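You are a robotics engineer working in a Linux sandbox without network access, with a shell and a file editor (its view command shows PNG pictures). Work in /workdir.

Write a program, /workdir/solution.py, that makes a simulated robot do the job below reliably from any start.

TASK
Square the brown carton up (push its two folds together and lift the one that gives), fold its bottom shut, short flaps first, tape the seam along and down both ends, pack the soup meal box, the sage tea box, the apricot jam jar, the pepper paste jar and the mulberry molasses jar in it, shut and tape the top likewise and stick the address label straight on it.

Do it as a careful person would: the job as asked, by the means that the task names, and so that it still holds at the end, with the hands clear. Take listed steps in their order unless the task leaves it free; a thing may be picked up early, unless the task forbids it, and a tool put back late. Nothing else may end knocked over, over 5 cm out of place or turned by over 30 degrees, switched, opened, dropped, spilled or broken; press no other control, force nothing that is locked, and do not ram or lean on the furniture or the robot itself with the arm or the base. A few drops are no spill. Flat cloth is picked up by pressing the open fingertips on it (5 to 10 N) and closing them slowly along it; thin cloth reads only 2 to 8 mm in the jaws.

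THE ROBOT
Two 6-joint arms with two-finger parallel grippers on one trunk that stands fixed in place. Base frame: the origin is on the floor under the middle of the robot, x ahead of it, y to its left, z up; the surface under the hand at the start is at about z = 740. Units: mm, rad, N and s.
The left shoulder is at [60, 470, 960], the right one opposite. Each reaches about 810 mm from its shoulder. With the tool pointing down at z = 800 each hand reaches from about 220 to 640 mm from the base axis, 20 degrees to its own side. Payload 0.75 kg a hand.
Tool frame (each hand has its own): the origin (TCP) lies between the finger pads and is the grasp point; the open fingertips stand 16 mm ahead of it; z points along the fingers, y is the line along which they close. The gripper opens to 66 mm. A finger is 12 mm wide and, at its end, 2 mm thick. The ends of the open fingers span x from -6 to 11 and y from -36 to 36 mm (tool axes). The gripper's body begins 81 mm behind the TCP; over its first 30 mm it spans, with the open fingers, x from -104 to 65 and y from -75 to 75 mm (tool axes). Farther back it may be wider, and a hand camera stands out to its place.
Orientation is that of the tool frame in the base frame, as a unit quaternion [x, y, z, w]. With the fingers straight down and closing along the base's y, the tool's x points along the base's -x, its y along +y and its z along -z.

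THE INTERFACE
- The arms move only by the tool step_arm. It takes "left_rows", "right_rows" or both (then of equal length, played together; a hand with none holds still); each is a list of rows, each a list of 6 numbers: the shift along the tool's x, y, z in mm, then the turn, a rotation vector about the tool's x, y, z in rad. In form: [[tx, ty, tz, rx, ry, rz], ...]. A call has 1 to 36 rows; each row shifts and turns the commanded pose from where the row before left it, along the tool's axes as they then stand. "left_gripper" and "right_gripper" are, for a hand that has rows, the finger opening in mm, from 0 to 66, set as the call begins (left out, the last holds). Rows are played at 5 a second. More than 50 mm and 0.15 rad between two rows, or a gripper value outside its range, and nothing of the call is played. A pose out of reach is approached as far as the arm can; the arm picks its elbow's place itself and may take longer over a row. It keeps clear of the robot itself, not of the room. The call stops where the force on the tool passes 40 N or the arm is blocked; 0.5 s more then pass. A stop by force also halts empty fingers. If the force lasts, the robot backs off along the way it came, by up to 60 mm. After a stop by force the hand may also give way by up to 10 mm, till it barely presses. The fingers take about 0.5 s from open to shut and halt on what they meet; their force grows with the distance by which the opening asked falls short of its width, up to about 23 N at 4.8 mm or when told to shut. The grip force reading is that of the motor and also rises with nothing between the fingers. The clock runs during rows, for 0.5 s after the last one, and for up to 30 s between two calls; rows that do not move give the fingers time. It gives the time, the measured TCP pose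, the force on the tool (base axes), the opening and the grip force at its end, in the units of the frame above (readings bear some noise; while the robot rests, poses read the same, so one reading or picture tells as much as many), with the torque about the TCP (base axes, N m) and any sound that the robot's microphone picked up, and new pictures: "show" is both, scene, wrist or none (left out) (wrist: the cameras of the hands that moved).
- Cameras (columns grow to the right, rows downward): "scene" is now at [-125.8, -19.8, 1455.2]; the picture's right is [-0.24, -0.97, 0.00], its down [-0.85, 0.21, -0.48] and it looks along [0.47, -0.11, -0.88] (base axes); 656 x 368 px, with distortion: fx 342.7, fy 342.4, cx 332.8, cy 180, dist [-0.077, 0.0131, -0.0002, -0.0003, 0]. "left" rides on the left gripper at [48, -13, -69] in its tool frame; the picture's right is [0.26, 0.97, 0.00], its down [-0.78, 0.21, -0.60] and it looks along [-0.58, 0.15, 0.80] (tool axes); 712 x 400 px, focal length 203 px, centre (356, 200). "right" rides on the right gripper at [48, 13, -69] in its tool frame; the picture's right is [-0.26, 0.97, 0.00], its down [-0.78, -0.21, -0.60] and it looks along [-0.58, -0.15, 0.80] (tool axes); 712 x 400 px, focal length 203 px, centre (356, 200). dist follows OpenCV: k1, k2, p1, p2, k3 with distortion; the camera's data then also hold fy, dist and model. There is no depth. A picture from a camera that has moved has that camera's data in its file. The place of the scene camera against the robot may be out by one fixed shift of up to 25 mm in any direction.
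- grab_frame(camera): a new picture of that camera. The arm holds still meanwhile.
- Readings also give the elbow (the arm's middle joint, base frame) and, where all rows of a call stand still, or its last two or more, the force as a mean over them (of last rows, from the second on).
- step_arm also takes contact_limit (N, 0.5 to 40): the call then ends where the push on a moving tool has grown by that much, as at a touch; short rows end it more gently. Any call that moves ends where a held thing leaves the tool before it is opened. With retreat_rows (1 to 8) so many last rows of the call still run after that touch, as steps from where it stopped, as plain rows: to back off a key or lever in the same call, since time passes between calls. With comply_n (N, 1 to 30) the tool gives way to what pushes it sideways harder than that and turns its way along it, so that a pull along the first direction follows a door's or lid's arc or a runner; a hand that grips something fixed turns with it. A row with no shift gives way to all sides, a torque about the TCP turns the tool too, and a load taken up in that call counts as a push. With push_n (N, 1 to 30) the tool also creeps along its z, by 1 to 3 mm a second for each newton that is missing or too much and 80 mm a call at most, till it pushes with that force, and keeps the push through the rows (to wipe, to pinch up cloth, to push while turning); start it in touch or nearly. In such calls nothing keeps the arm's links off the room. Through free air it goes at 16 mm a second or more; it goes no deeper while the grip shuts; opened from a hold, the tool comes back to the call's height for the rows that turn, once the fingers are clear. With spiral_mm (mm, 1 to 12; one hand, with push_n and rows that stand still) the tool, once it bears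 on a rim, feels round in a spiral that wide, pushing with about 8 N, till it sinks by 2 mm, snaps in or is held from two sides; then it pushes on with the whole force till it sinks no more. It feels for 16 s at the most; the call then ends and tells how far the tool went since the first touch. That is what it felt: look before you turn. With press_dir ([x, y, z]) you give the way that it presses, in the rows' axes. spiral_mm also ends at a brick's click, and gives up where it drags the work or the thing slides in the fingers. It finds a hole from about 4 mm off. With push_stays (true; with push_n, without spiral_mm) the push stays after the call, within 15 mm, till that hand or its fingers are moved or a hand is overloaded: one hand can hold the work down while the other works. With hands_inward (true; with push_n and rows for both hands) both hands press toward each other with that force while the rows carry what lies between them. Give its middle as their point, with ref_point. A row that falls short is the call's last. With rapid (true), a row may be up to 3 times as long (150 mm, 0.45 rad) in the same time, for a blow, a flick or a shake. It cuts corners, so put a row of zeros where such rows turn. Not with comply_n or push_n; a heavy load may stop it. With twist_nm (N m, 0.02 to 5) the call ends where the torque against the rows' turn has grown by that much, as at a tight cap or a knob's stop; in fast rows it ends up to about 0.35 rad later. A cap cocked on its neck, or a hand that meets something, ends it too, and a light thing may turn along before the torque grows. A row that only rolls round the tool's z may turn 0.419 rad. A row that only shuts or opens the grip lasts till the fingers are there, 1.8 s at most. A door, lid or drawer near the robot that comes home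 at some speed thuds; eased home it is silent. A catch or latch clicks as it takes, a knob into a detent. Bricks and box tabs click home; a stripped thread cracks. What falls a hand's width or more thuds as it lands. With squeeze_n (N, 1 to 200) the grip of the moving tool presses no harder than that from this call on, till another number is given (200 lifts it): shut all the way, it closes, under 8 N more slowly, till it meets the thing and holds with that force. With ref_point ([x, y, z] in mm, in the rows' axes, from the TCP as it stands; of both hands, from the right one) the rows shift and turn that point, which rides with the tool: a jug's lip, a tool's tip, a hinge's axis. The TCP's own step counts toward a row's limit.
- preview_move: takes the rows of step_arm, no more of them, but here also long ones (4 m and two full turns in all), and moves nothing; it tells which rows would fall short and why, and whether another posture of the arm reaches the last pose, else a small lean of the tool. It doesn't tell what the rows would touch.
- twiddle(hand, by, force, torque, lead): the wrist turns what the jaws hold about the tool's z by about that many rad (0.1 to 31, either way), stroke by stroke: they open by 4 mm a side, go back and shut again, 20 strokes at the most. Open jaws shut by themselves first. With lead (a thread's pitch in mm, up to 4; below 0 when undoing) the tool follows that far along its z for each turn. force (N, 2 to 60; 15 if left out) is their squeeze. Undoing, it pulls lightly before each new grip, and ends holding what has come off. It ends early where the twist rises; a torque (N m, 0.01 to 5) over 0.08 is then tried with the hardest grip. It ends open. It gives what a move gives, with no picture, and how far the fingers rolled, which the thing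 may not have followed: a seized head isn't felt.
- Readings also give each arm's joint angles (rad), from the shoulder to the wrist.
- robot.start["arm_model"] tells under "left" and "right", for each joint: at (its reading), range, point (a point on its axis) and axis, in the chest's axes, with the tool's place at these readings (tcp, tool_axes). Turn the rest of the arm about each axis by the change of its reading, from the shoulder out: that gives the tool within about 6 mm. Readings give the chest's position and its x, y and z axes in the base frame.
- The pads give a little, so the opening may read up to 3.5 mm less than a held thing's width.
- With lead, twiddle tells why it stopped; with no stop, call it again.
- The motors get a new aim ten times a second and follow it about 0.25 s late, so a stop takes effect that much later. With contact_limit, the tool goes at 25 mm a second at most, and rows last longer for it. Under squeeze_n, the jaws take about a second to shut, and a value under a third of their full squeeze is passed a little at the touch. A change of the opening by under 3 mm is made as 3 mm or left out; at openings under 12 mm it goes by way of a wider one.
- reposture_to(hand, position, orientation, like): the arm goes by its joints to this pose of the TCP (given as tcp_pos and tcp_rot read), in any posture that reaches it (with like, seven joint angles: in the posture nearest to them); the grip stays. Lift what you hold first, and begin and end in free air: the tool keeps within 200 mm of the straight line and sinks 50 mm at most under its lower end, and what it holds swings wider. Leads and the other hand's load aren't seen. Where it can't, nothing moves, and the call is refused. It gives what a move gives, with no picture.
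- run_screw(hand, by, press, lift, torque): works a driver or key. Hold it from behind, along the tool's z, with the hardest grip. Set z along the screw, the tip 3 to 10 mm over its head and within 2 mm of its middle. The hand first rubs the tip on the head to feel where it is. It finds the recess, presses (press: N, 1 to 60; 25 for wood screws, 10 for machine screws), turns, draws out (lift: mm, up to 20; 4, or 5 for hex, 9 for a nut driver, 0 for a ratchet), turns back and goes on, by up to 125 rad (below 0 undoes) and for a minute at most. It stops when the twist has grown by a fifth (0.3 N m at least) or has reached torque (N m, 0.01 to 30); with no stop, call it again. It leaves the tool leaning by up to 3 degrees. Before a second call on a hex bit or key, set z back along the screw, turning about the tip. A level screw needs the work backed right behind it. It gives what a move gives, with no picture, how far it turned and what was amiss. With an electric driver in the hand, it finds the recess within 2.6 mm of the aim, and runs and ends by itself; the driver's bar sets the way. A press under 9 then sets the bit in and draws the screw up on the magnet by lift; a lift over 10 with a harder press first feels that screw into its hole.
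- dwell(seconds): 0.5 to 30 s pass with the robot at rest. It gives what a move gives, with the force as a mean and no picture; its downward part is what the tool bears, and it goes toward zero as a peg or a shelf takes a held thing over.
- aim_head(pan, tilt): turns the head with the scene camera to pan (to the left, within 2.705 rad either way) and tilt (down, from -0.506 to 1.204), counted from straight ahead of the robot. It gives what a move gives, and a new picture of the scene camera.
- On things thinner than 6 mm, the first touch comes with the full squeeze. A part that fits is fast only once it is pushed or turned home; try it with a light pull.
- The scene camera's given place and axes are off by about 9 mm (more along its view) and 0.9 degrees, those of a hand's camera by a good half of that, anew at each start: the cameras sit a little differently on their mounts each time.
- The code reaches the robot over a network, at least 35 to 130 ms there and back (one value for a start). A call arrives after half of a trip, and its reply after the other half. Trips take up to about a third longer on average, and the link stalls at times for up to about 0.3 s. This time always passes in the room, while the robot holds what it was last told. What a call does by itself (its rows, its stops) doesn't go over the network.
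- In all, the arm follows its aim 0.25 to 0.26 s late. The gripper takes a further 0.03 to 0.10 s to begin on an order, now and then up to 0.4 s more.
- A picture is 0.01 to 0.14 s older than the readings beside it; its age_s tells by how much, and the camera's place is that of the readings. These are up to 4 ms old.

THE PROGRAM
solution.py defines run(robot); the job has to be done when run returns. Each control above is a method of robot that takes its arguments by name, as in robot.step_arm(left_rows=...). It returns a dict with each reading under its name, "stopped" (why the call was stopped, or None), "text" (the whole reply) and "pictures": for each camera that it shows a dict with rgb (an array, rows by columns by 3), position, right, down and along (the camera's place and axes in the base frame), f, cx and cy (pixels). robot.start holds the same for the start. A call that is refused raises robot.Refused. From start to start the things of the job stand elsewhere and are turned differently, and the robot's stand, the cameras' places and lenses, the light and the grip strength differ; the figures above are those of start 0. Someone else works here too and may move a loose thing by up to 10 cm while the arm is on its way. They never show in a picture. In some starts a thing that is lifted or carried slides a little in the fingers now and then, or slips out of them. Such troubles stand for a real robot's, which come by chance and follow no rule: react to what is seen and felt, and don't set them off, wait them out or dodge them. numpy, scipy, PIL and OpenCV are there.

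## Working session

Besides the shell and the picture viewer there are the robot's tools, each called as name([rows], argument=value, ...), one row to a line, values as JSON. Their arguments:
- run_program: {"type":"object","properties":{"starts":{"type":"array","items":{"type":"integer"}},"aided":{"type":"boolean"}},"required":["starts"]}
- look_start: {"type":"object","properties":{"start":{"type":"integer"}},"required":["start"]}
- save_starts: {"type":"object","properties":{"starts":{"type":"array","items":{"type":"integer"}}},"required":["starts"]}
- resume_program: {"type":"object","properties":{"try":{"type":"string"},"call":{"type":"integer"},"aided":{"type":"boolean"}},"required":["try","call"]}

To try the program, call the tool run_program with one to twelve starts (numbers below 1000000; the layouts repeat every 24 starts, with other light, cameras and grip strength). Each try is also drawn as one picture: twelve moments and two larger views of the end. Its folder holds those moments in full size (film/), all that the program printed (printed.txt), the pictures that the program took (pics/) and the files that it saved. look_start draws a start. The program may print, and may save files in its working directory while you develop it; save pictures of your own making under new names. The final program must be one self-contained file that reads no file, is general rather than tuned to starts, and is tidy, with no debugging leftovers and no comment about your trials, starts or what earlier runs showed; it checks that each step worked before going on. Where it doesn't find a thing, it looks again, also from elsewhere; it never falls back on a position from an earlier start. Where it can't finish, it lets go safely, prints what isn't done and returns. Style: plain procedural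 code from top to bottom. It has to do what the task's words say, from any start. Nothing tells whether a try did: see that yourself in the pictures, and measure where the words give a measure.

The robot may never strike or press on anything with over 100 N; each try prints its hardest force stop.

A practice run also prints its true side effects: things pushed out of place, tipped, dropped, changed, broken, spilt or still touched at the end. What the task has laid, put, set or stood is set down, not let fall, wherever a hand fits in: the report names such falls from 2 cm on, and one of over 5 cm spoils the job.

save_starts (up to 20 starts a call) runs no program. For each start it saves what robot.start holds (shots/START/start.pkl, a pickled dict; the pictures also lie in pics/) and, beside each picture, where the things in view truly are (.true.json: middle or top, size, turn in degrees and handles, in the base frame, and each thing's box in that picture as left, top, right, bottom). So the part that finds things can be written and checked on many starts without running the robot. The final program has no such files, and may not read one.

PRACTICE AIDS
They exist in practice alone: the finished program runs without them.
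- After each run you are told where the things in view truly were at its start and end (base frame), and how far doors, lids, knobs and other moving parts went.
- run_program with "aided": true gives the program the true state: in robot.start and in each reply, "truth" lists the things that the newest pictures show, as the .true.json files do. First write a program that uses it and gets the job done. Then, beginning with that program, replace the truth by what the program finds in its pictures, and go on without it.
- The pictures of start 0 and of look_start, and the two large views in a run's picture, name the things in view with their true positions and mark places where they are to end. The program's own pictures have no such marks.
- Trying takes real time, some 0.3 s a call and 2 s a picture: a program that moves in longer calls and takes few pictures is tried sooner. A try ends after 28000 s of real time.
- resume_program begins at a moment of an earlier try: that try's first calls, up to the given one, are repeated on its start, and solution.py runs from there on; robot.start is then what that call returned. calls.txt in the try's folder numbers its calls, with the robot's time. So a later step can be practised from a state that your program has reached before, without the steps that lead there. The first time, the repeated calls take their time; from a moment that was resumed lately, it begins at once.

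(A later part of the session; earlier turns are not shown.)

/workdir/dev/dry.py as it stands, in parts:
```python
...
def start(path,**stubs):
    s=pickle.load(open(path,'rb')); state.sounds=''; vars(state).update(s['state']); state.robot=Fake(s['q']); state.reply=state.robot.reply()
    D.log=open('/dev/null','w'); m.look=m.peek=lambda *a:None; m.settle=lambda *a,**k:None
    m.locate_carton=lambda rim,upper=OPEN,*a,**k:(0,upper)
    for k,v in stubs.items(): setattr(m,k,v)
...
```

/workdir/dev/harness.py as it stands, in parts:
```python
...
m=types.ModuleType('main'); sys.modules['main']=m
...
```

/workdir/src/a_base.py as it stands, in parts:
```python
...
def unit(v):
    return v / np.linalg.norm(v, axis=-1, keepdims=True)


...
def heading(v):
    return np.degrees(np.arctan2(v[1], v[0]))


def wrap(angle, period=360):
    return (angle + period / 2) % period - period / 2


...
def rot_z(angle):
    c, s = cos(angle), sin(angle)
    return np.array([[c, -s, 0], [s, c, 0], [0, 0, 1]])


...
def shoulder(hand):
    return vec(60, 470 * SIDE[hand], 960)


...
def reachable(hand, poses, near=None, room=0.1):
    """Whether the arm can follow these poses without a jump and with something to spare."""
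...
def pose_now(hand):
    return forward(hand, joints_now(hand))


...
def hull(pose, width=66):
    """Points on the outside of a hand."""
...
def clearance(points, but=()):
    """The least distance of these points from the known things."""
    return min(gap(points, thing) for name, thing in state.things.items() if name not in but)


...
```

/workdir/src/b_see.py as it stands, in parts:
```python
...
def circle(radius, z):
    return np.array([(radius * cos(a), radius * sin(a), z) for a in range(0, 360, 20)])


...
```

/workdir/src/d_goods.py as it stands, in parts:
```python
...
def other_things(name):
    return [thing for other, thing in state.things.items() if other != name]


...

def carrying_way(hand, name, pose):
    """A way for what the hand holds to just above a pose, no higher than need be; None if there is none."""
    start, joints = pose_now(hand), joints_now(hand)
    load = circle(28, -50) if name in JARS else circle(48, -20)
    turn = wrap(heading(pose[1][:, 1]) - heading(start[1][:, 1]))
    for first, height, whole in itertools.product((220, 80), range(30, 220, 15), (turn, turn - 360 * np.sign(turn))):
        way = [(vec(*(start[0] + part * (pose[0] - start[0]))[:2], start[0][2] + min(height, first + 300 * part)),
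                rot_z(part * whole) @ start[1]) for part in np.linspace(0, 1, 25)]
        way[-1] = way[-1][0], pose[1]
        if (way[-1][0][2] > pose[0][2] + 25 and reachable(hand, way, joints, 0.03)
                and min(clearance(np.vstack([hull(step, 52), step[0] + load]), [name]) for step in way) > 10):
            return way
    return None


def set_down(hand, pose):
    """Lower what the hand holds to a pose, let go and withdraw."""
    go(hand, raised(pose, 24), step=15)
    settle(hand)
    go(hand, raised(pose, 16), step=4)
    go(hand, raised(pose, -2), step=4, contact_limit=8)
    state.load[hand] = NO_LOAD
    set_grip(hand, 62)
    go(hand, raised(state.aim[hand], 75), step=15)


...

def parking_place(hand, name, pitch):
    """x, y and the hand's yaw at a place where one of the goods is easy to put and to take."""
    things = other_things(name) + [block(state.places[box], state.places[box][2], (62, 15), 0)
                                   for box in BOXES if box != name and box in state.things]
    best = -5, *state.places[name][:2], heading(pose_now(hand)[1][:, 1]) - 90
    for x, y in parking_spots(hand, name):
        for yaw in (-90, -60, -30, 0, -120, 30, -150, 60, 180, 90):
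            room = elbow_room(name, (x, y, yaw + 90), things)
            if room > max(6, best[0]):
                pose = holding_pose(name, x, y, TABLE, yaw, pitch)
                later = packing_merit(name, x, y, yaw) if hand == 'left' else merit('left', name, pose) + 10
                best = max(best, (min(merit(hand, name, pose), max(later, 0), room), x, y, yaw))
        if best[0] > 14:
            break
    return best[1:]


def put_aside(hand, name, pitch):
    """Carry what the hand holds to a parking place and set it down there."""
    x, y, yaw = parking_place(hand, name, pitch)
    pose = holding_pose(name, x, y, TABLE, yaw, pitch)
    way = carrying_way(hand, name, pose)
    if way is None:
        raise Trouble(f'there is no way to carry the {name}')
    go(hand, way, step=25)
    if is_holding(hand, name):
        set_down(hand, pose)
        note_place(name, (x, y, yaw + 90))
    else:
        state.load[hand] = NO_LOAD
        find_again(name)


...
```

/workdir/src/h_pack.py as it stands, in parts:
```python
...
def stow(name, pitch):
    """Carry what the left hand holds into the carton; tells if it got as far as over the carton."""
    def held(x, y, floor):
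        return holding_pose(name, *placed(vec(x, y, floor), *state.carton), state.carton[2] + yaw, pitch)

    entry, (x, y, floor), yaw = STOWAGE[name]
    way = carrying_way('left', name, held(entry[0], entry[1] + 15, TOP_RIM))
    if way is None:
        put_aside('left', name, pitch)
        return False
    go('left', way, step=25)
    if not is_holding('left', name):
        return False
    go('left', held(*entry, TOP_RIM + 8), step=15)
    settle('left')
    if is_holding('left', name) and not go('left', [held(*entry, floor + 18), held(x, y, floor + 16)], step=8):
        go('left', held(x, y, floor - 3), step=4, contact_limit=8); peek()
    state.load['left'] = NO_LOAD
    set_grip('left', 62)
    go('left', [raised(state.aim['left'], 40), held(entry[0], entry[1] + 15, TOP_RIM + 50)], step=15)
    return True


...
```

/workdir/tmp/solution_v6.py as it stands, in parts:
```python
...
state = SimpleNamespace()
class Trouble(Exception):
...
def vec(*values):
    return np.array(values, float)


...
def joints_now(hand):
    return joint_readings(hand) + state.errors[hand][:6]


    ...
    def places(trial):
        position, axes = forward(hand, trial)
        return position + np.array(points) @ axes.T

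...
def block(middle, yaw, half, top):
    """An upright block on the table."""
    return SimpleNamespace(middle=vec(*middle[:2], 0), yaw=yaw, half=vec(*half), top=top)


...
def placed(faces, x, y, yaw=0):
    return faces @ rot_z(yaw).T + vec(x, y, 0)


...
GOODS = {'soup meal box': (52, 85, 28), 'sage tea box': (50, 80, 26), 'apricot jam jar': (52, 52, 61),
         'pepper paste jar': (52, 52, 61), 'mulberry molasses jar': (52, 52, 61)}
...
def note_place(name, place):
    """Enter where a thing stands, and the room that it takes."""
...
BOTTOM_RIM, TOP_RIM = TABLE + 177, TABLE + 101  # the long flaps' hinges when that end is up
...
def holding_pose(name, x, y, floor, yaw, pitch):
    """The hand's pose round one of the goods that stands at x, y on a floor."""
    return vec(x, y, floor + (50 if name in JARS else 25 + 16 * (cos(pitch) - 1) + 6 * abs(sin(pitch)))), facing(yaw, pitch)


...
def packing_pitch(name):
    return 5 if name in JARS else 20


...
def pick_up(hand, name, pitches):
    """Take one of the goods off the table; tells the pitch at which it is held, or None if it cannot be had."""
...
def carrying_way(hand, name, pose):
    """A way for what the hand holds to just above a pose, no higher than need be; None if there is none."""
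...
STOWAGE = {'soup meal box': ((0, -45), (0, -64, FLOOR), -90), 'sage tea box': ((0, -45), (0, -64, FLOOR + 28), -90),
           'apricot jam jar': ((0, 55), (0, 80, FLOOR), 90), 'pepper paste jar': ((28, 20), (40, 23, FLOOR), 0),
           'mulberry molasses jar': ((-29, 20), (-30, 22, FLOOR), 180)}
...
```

View /workdir/tmp/m.png

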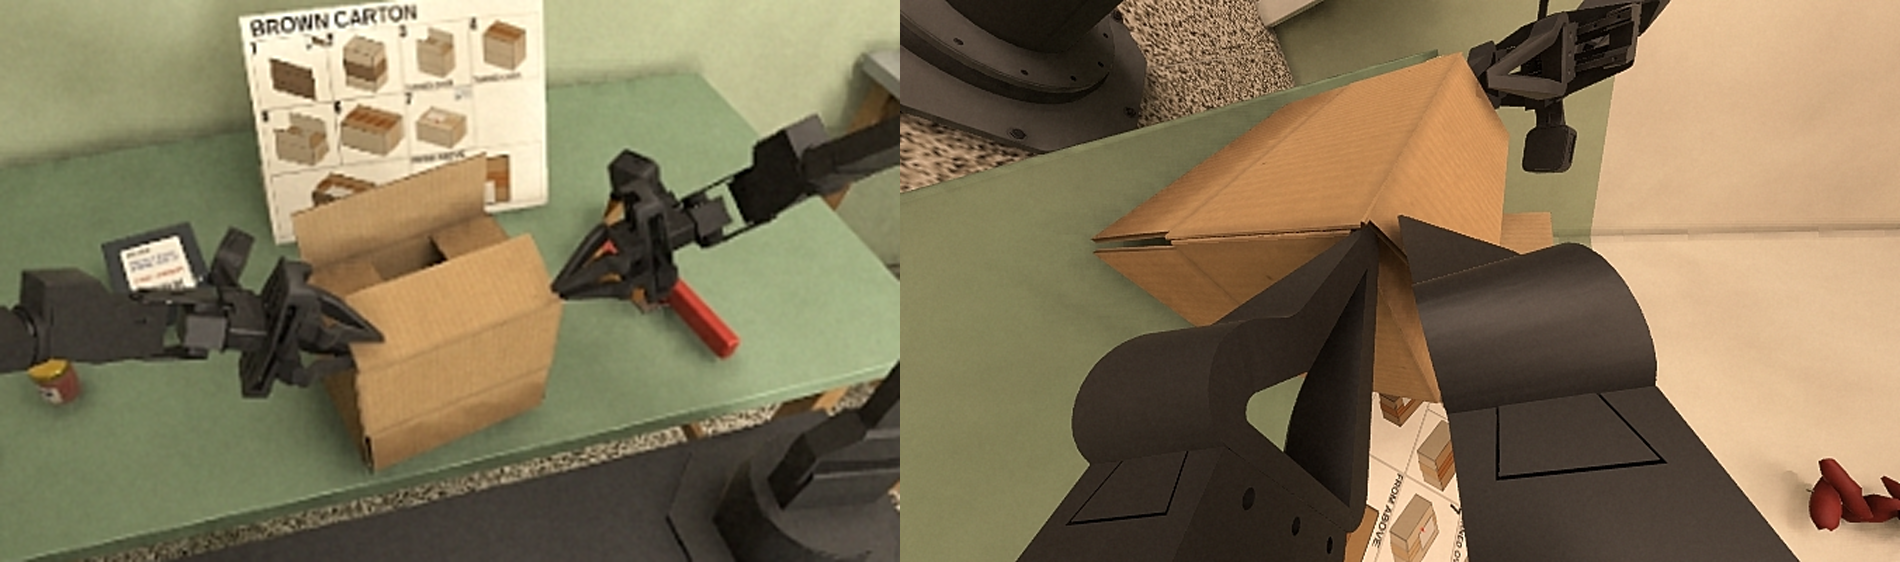

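```bash
cd /workdir; python3 - <<'E'
import cv2,numpy as np
a=cv2.imread('/workdir/runs/194_start94/film.png')
c=a[700:990,640:1020].astype(np.float32); c=np.uint8(255*(c/255)**0.65)
cv2.imwrite('/workdir/tmp/m.png',cv2.resize(c,None,fx=3,fy=3,interpolation=cv2.INTER_CUBIC))
E
cat src/e_erect.py | sed -n '/^def slide_carton/,/^def turn_over/p' | head -90
```

```text
def slide_carton(hands, rim, y, flaps):
    """Set the standing carton straight at y: one hand pushes an end wall, or two hold both.

    While it stands on its flaps, which would catch on the table's edge, level fingers lift it a little.
    """
    def at_wall(hand, slant, part, off):
        (pitch, roll), s, place = slant, SIDE[hand], start + part * (goal - start)
        axes = rot_z(place[2]) @ rot_y(roll) @ facing(-90 * s, pitch)
        return tip_at(placed(vec(0, s * (113 + off), rim - 46), *place), axes)

    def suits(hand, slant):
        return reachable(hand, [at_wall(hand, slant, *stage) for stage in ((0, 95), (0, 0), (0.5, 0), (1, 0), (1, 95))])

    def aim(hand, part, off=0, push=0, height=0):
        inward = -SIDE[hand] * rot_z((1 - part) * start[2])[:, 1]
        return pressing(hand, raised(at_wall(hand, slants[hand], part, off), height), push * inward)

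    def lead(*stages, **options):
        move({hand: [aim(hand, *stage) for stage in stages] for hand in hands}, **options)

    start, goal = state.carton, carton_goal(rim, y)
    force, lift = 10 if len(hands) > 1 else 2, 18 * (rim == BOTTOM_RIM)
    choice = ((84, 15), (84, 30), (70, 15)) if lift else [(pitch, 0) for pitch in (70, 64, 58, 52, 46)]
    slants = {hand: next((slant for slant in choice if suits(hand, slant)), choice[-1]) for hand in hands}
    for hand in hands:
        travel(hand, aim(hand, 0, 95, 0, 40))
        set_grip(hand, 66)
    lead((0, 60), (0, 10), step=15)
    lead((0, 0, force), *((part, 0, force, lift) for part in np.linspace(0, 1, 6)), (1, 0, force), step=8)
    lead((1, 0), (1, 60), (1, 95, 0, 40), step=15)
    state.carton = goal
    note_carton(rim + 40, 70)
    park(*hands)
    locate_carton(rim, flaps, loose=10)


def straighten_carton(rim, flaps):
    """Bring the standing carton back to its place if it has been knocked."""
    locate_carton(rim, flaps)
    for _ in range(2):
        if (np.abs(state.carton - carton_goal(rim, -188)) > (22, 30, 7)).any():
            slide_carton(SIDE, rim, -188, flaps)
```

View /workdir/tmp/m.png

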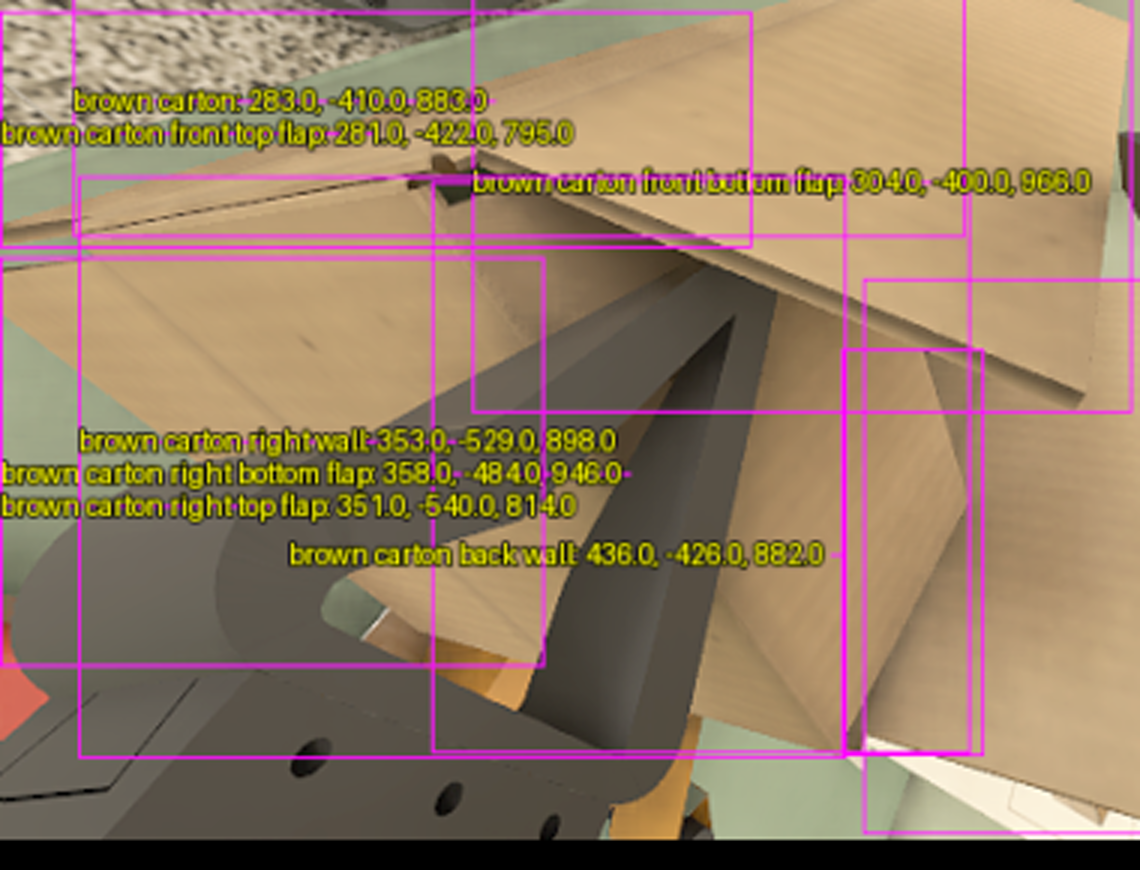

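```bash
cd /workdir; cp solution.py tmp/cycle.py; cp tmp/solution_v6.py solution.py; cat > tmp/c86.py <<'E'
import sys,glob,random; sys.path.insert(0,'/workdir/dev')
from dry import *
ck='/workdir/runs/195_start86/st/0406.pkl'
start(ck); print(state.carton,state.things['carton'],{k:v.round() for k,v in state.places.items()})
rnd=random.Random(int(sys.argv[1])); bad=0; N=0; tt=0
for k in range(int(sys.argv[2])):
    start(ck,close_look=lambda h,n:state.places[n].copy(),is_holding=lambda *a:True)
    n=rnd.choice(list(GOODS)); 
    for o in GOODS: state.things.pop(o,None)
    x,y=(rnd.uniform(560,595),rnd.uniform(120,400)) if k%2 else (rnd.uniform(270,595),rnd.uniform(210,430))
    note_place(n,(x,y,rnd.uniform(-180,180)))
    state.carton=vec(rnd.uniform(343,370),rnd.uniform(-34,-18),rnd.uniform(-4,4)); c=state.things['carton']
    top=rnd.uniform(890,915); state.things['carton']=block(state.carton,state.carton[2],(rnd.uniform(130,142),rnd.uniform(168,180)),top)
    p=m.pick_up('left',n,[packing_pitch(n)])
    if p is None: continue
    entry,(xx,yy,fl),yw=STOWAGE[n]
    pose=holding_pose(n,*placed(vec(entry[0],entry[1]+15,TOP_RIM),*state.carton),state.carton[2]+yw,p)
    t=time.process_time(); way=m.carrying_way('left',n,pose); tt=max(tt,time.process_time()-t); N+=1
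    if way is None: bad+=1; print(n[:5],round(x),round(y),round(top),joints_now('left').round(1))
print(N,'tried',bad,'bad','slowest %.1f'%tt)
E
(python3 tmp/c86.py 1 120 > tmp/a.txt & python3 tmp/c86.py 2 120 > tmp/b.txt; wait); cat tmp/a.txt; tail -n +2 tmp/b.txt
```

```text
[346.  -23.1   2.4] namespace(middle=array([349.2, -22.2,   0. ]), yaw=np.float64(2.3672589036627762), half=array([138.1, 170.4]), top=np.float64(892.8855546971628)) {'flat carton': array([ 334., -220.,    5.]), 'tape gun': array([ 386., -688.,   10.]), 'label': array([581., -31.,  15.]), 'apricot jam jar': array([580., 207.,   0.]), 'pepper paste jar': array([580., 282.,   0.]), 'mulberry molasses jar': array([500., 282.,  90.]), 'sage tea box': array([320., 280.,  -0.]), 'soup meal box': array([419., 239., -30.])}
mulbe 568 185 911 [ 0.5  1.   0.8  0.1  1.3 -1.1]
mulbe 578 191 909 [ 0.5  1.   0.9  0.   1.2 -0. ]
peppe 563 274 903 [ 0.4  0.8  1.3 -0.   1.   0.1]
107 tried 3 bad slowest 0.1
mulbe 562 160 903 [ 0.6  1.   0.8 -0.   1.2  0.3]
mulbe 579 177 909 [ 0.5  1.   0.8 -0.   1.2 -0. ]
apric 571 168 906 [ 0.5  1.   0.8  0.   1.2 -0.5]
peppe 569 181 891 [ 0.5  1.   0.8  0.1  1.3 -1.4]
peppe 564 185 896 [ 0.5  1.   0.8  0.1  1.3 -1.4]
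peppe 560 238 910 [ 0.4  0.8  1.2  0.   1.  -0.1]
apric 566 181 914 [ 0.5  1.   0.8  0.1  1.3 -1.4]
102 tried 7 bad slowest 0.1
```

```bash
cd /workdir; python3 - <<'E'
p='src/d_goods.py'; s=open(p).read()
old=s[s.index('def carrying_way'):s.index('def set_down')]
new='''def carrying_way(hand, name, pose):
    """A way for what the hand holds to just above a pose, no higher or more bowed than need be; None if there is none."""
    start, joints = pose_now(hand), joints_now(hand)
    load = circle(28, -50) if name in JARS else circle(48, -20)
    turn = wrap(heading(pose[1][:, 1]) - heading(start[1][:, 1]))
    inward = unit((shoulder(hand) - (start[0] + pose[0]) / 2)[:2])
    for bow, first, height, whole in itertools.product((0, 50, 100), (220, 80, 130), range(30, 240, 15),
                                                       (turn, turn - 360 * np.sign(turn))):
        way = [(vec(*(start[0] + part * (pose[0] - start[0]))[:2] + bow * sin(180 * part) * inward,
                    start[0][2] + min(height, first + 300 * part)), rot_z(part * whole) @ start[1])
               for part in np.linspace(0, 1, 25)]
        way[-1] = way[-1][0], pose[1]
        if (way[-1][0][2] > pose[0][2] + 25 and reachable(hand, way, joints, 0.03)
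                and min(clearance(np.vstack([hull(step, 52), step[0] + load]), [name]) for step in way) > 10):
            return way
    return None


'''
open(p,'w').write(s.replace(old,new))
E
(python3 tmp/c86.py 1 260 > tmp/a.txt & python3 tmp/c86.py 2 260 > tmp/b.txt; wait); tail -n +2 tmp/a.txt; tail -n +2 tmp/b.txt
```

```text
peppe 563 274 903 [ 0.4  0.8  1.3 -0.   1.   0.1]
peppe 300 320 905 [ 0.6  0.2  2.4 -0.   0.5  0.1]
232 tried 2 bad slowest 0.3
mulbe 579 177 909 [ 0.5  1.   0.8 -0.   1.2 -0. ]
peppe 569 181 891 [ 0.5  1.   0.8  0.1  1.3 -1.4]
peppe 560 238 910 [ 0.4  0.8  1.2  0.   1.  -0.1]
apric 566 181 914 [ 0.5  1.   0.8  0.1  1.3 -1.4]
peppe 584 255 909 [ 0.4  0.9  1.1 -0.   1.1  0.1]
peppe 595 421 903 [ 0.1  0.8  1.3 -0.   1.   0.1]
mulbe 577 169 911 [ 0.5  1.   0.7 -0.   1.2  0. ]
223 tried 7 bad slowest 0.4
```

```bash
cd /workdir; cat > tmp/c87.py <<'E'
import sys,glob,random; sys.path.insert(0,'/workdir/dev')
from dry import *
ck='/workdir/runs/195_start86/st/0406.pkl'
for n,x,y,top in (('pepper paste jar',300,320,905),('pepper paste jar',563,274,903),('pepper paste jar',569,181,891),('mulberry molasses jar',579,177,909),('apricot jam jar',566,181,914)):
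    start(ck,close_look=lambda h,n:state.places[n].copy(),is_holding=lambda *a:True)
    for o in GOODS: state.things.pop(o,None)
    note_place(n,(x,y,0)); state.carton=vec(366,-22,0); state.things['carton']=block(state.carton,0,(140,176),top)
    p=m.pick_up('left',n,[5]); entry,(xx,yy,fl),yw=STOWAGE[n]
    pose=holding_pose(n,*placed(vec(entry[0],entry[1]+15,TOP_RIM),*state.carton),state.carton[2]+yw,5)
    s=pose_now('left'); turn=wrap(heading(pose[1][:,1])-heading(s[1][:,1])); load=circle(28,-50); J=joints_now('left')
    inward = unit((shoulder('left') - (s[0] + pose[0]) / 2)[:2])
    print(n,x,y,top,s[0].round(),round(turn),m.carrying_way('left',n,pose) is not None)
    for bow in (0,100):
      for first in (220,80,130):
        out=[]
        for height in range(165,240,15):
            way=[(vec(*(s[0]+part*(pose[0]-s[0]))[:2]+bow*sin(180*part)*inward,s[0][2]+min(height,first+300*part)),rot_z(part*turn)@s[1]) for part in np.linspace(0,1,25)]
            way[-1]=way[-1][0],pose[1]
            cl=[clearance(np.vstack([hull(st,52),st[0]+load]),[n]) for st in way]
            out.append('%d:c%d@%d r%s'%(height,min(cl),np.argmin(cl),[k for k in range(1,26) if not reachable('left',way[:k],J,0.03)][:1]))
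        print('   ',bow,first,*out)
E
python3 tmp/c87.py
```

```text
pepper paste jar 300 320 905 [300. 320. 791.] 30 True
    0 220 165:c0@11 r[] 180:c15@10 r[] 195:c30@9 r[] 210:c45@8 r[25] 225:c60@7 r[25]
    0 80 165:c0@11 r[] 180:c15@10 r[] 195:c28@9 r[] 210:c28@9 r[25] 225:c28@9 r[25]
    0 130 165:c0@11 r[] 180:c15@10 r[] 195:c30@9 r[] 210:c45@8 r[25] 225:c53@7 r[25]
    100 220 165:c0@16 r[] 180:c15@15 r[] 195:c30@14 r[] 210:c45@13 r[25] 225:c60@12 r[25]
    100 80 165:c0@16 r[] 180:c15@15 r[] 195:c30@14 r[] 210:c45@13 r[25] 225:c49@5 r[25]
    100 130 165:c0@16 r[] 180:c15@15 r[] 195:c30@14 r[] 210:c45@13 r[25] 225:c60@12 r[25]
pepper paste jar 563 274 903 [567. 273. 797.] 15 True
    0 220 165:c9@8 r[] 180:c24@7 r[] 195:c39@5 r[] 210:c54@4 r[25] 225:c69@3 r[23]
    0 80 165:c9@8 r[] 180:c15@7 r[] 195:c15@7 r[] 210:c15@7 r[25] 225:c15@7 r[23]
    0 130 165:c9@8 r[] 180:c24@7 r[] 195:c37@5 r[] 210:c37@5 r[25] 225:c37@5 r[23]
    100 220 165:c9@14 r[] 180:c24@12 r[] 195:c39@11 r[] 210:c54@9 r[25] 225:c69@7 r[25]
    100 80 165:c9@14 r[] 180:c24@12 r[] 195:c39@11 r[] 210:c49@10 r[25] 225:c49@10 r[25]
    100 130 165:c9@14 r[] 180:c24@12 r[] 195:c39@11 r[] 210:c54@9 r[25] 225:c64@7 r[25]
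pepper paste jar 569 181 891 [569. 177. 797.] 106 False
    0 220 165:c20@2 r[1] 180:c35@0 r[1] 195:c50@0 r[1] 210:c65@0 r[1] 225:c75@0 r[1]
    0 80 165:c-1@5 r[] 180:c-1@5 r[] 195:c-1@5 r[] 210:c-1@5 r[23] 225:c-1@5 r[13]
    0 130 165:c20@2 r[1] 180:c20@2 r[1] 195:c20@2 r[1] 210:c20@2 r[1] 225:c20@2 r[1]
    100 220 165:c20@1 r[1] 180:c35@0 r[1] 195:c50@0 r[1] 210:c65@0 r[1] 225:c75@0 r[1]
    100 80 165:c1@4 r[] 180:c1@4 r[] 195:c1@4 r[] 210:c1@4 r[25] 225:c1@4 r[25]
    100 130 165:c10@2 r[1] 180:c10@2 r[1] 195:c10@2 r[1] 210:c10@2 r[1] 225:c10@2 r[1]
mulberry molasses jar 579 177 909 [581. 172. 800.] -119 False
    0 220 165:c5@5 r[1] 180:c20@3 r[1] 195:c35@2 r[1] 210:c50@0 r[1] 225:c60@0 r[1]
    0 80 165:c-4@6 r[] 180:c-4@6 r[] 195:c-4@6 r[] 210:c-4@6 r[] 225:c-4@6 r[13]
    0 130 165:c5@5 r[1] 180:c16@3 r[1] 195:c16@3 r[1] 210:c16@3 r[1] 225:c16@3 r[1]
    100 220 165:c5@3 r[1] 180:c20@2 r[1] 195:c35@1 r[1] 210:c50@0 r[1] 225:c60@0 r[1]
    100 80 165:c-2@4 r[] 180:c-2@4 r[] 195:c-2@4 r[] 210:c-2@4 r[] 225:c-2@4 r[25]
    100 130 165:c5@3 r[1] 180:c8@3 r[1] 195:c8@3 r[1] 210:c8@3 r[1] 225:c8@3 r[1]
apricot jam jar 566 181 914 [566. 177. 796.] -164 False
    0 220 165:c-2@5 r[1] 180:c12@3 r[1] 195:c27@1 r[1] 210:c42@0 r[1] 225:c52@0 r[1]
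    0 80 165:c-12@6 r[17] 180:c-12@6 r[18] 195:c-12@6 r[10] 210:c-12@6 r[10] 225:c-12@6 r[10]
    0 130 165:c-2@5 r[3] 180:c6@3 r[3] 195:c6@3 r[3] 210:c6@3 r[3] 225:c6@3 r[3]
    100 220 165:c-2@12 r[1] 180:c12@2 r[1] 195:c27@1 r[1] 210:c42@0 r[1] 225:c52@0 r[1]
    100 80 165:c-2@12 r[18] 180:c4@3 r[18] 195:c4@3 r[18] 210:c4@3 r[18] 225:c4@3 r[18]
    100 130 165:c-2@12 r[18] 180:c4@3 r[18] 195:c4@3 r[18] 210:c4@3 r[18] 225:c4@3 r[18]
```

```bash
cd /workdir; python3 - <<'E'
p='src/d_goods.py'; s=open(p).read()
old=s[s.index('    inward = unit((shoulder'):s.index('        way[-1] = way[-1][0], pose[1]')]
new='''    for bow, first, height, whole in itertools.product((0, 50, 100), (220, 80, 130), range(30, 240, 10),
                                                       (turn, turn - 360 * np.sign(turn))):
        way = [(vec(*(start[0] + part * (pose[0] - start[0]))[:2], start[0][2])
                + (0, SIDE[hand] * bow * sin(180 * part), min(height, first + 300 * part)), rot_z(part * whole) @ start[1])
               for part in np.linspace(0, 1, 25)]
'''
s=s.replace(old,new)
s=s.replace('''def parking_place(hand, name, pitch):
    """x, y and the hand's yaw at a place where one of the goods is easy to put and to take."""
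    things = other_things(name) + [block(state.places[box], state.places[box][2], (62, 15), 0)
                                   for box in BOXES if box != name and box in state.things]
''','''def parking_place(hand, name, pitch, shunned):
    """x, y and the hand's yaw at a place where one of the goods is easy to put and to take."""
    things = [*shunned, *other_things(name), *(block(state.places[box], state.places[box][2], (62, 15), 0)
                                               for box in BOXES if box != name and box in state.things)]
''')
s=s.replace('''def put_aside(hand, name, pitch):
    """Carry what the hand holds to a parking place and set it down there."""
    x, y, yaw = parking_place(hand, name, pitch)
''','''def put_aside(hand, name, pitch, shunned=()):
    """Carry what the hand holds to a parking place, off the shunned blocks, and set it down there."""
    x, y, yaw = parking_place(hand, name, pitch, shunned)
''')
open(p,'w').write(s)
p='src/h_pack.py'; s=open(p).read()
s=s.replace("put_aside('left', name, pitch)\n","put_aside('left', name, pitch, [state.things[name]])\n")
open(p,'w').write(s)
E
grep -n "parking_place\|put_aside" src/*.py tmp/fz*.py | cut -c1-140; (python3 tmp/c86.py 1 260 > tmp/a.txt & python3 tmp/c86.py 2 260 > tmp/b.txt; wait); tail -n +2 tmp/a.txt; tail -n +2 tmp/b.txt
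```

```text
src/d_goods.py:178:def parking_place(hand, name, pitch, shunned):
src/d_goods.py:195:def put_aside(hand, name, pitch, shunned=()):
src/d_goods.py:197:    x, y, yaw = parking_place(hand, name, pitch, shunned)
src/d_goods.py:215:        put_aside(hand, name, pitch)
src/h_pack.py:21:        put_aside('left', name, pitch, [state.things[name]])
peppe 300 320 905 [ 0.6  0.2  2.4 -0.   0.5  0.1]
232 tried 1 bad slowest 0.4
peppe 560 238 910 [ 0.4  0.8  1.2  0.   1.  -0.1]
peppe 595 421 903 [ 0.1  0.8  1.3 -0.   1.   0.1]
223 tried 2 bad slowest 0.5
```

```bash
cd /workdir; timeout 100 tmp/fzrun fz.py 0 5 | tail -5; ./mk 7
```

```text
10 ok 10
unused []
call? 1692 merit(far)
call? 1692 merit(near)
state never set set() | long lines 0 | size 103226 lines 2232
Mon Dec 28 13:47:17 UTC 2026
```

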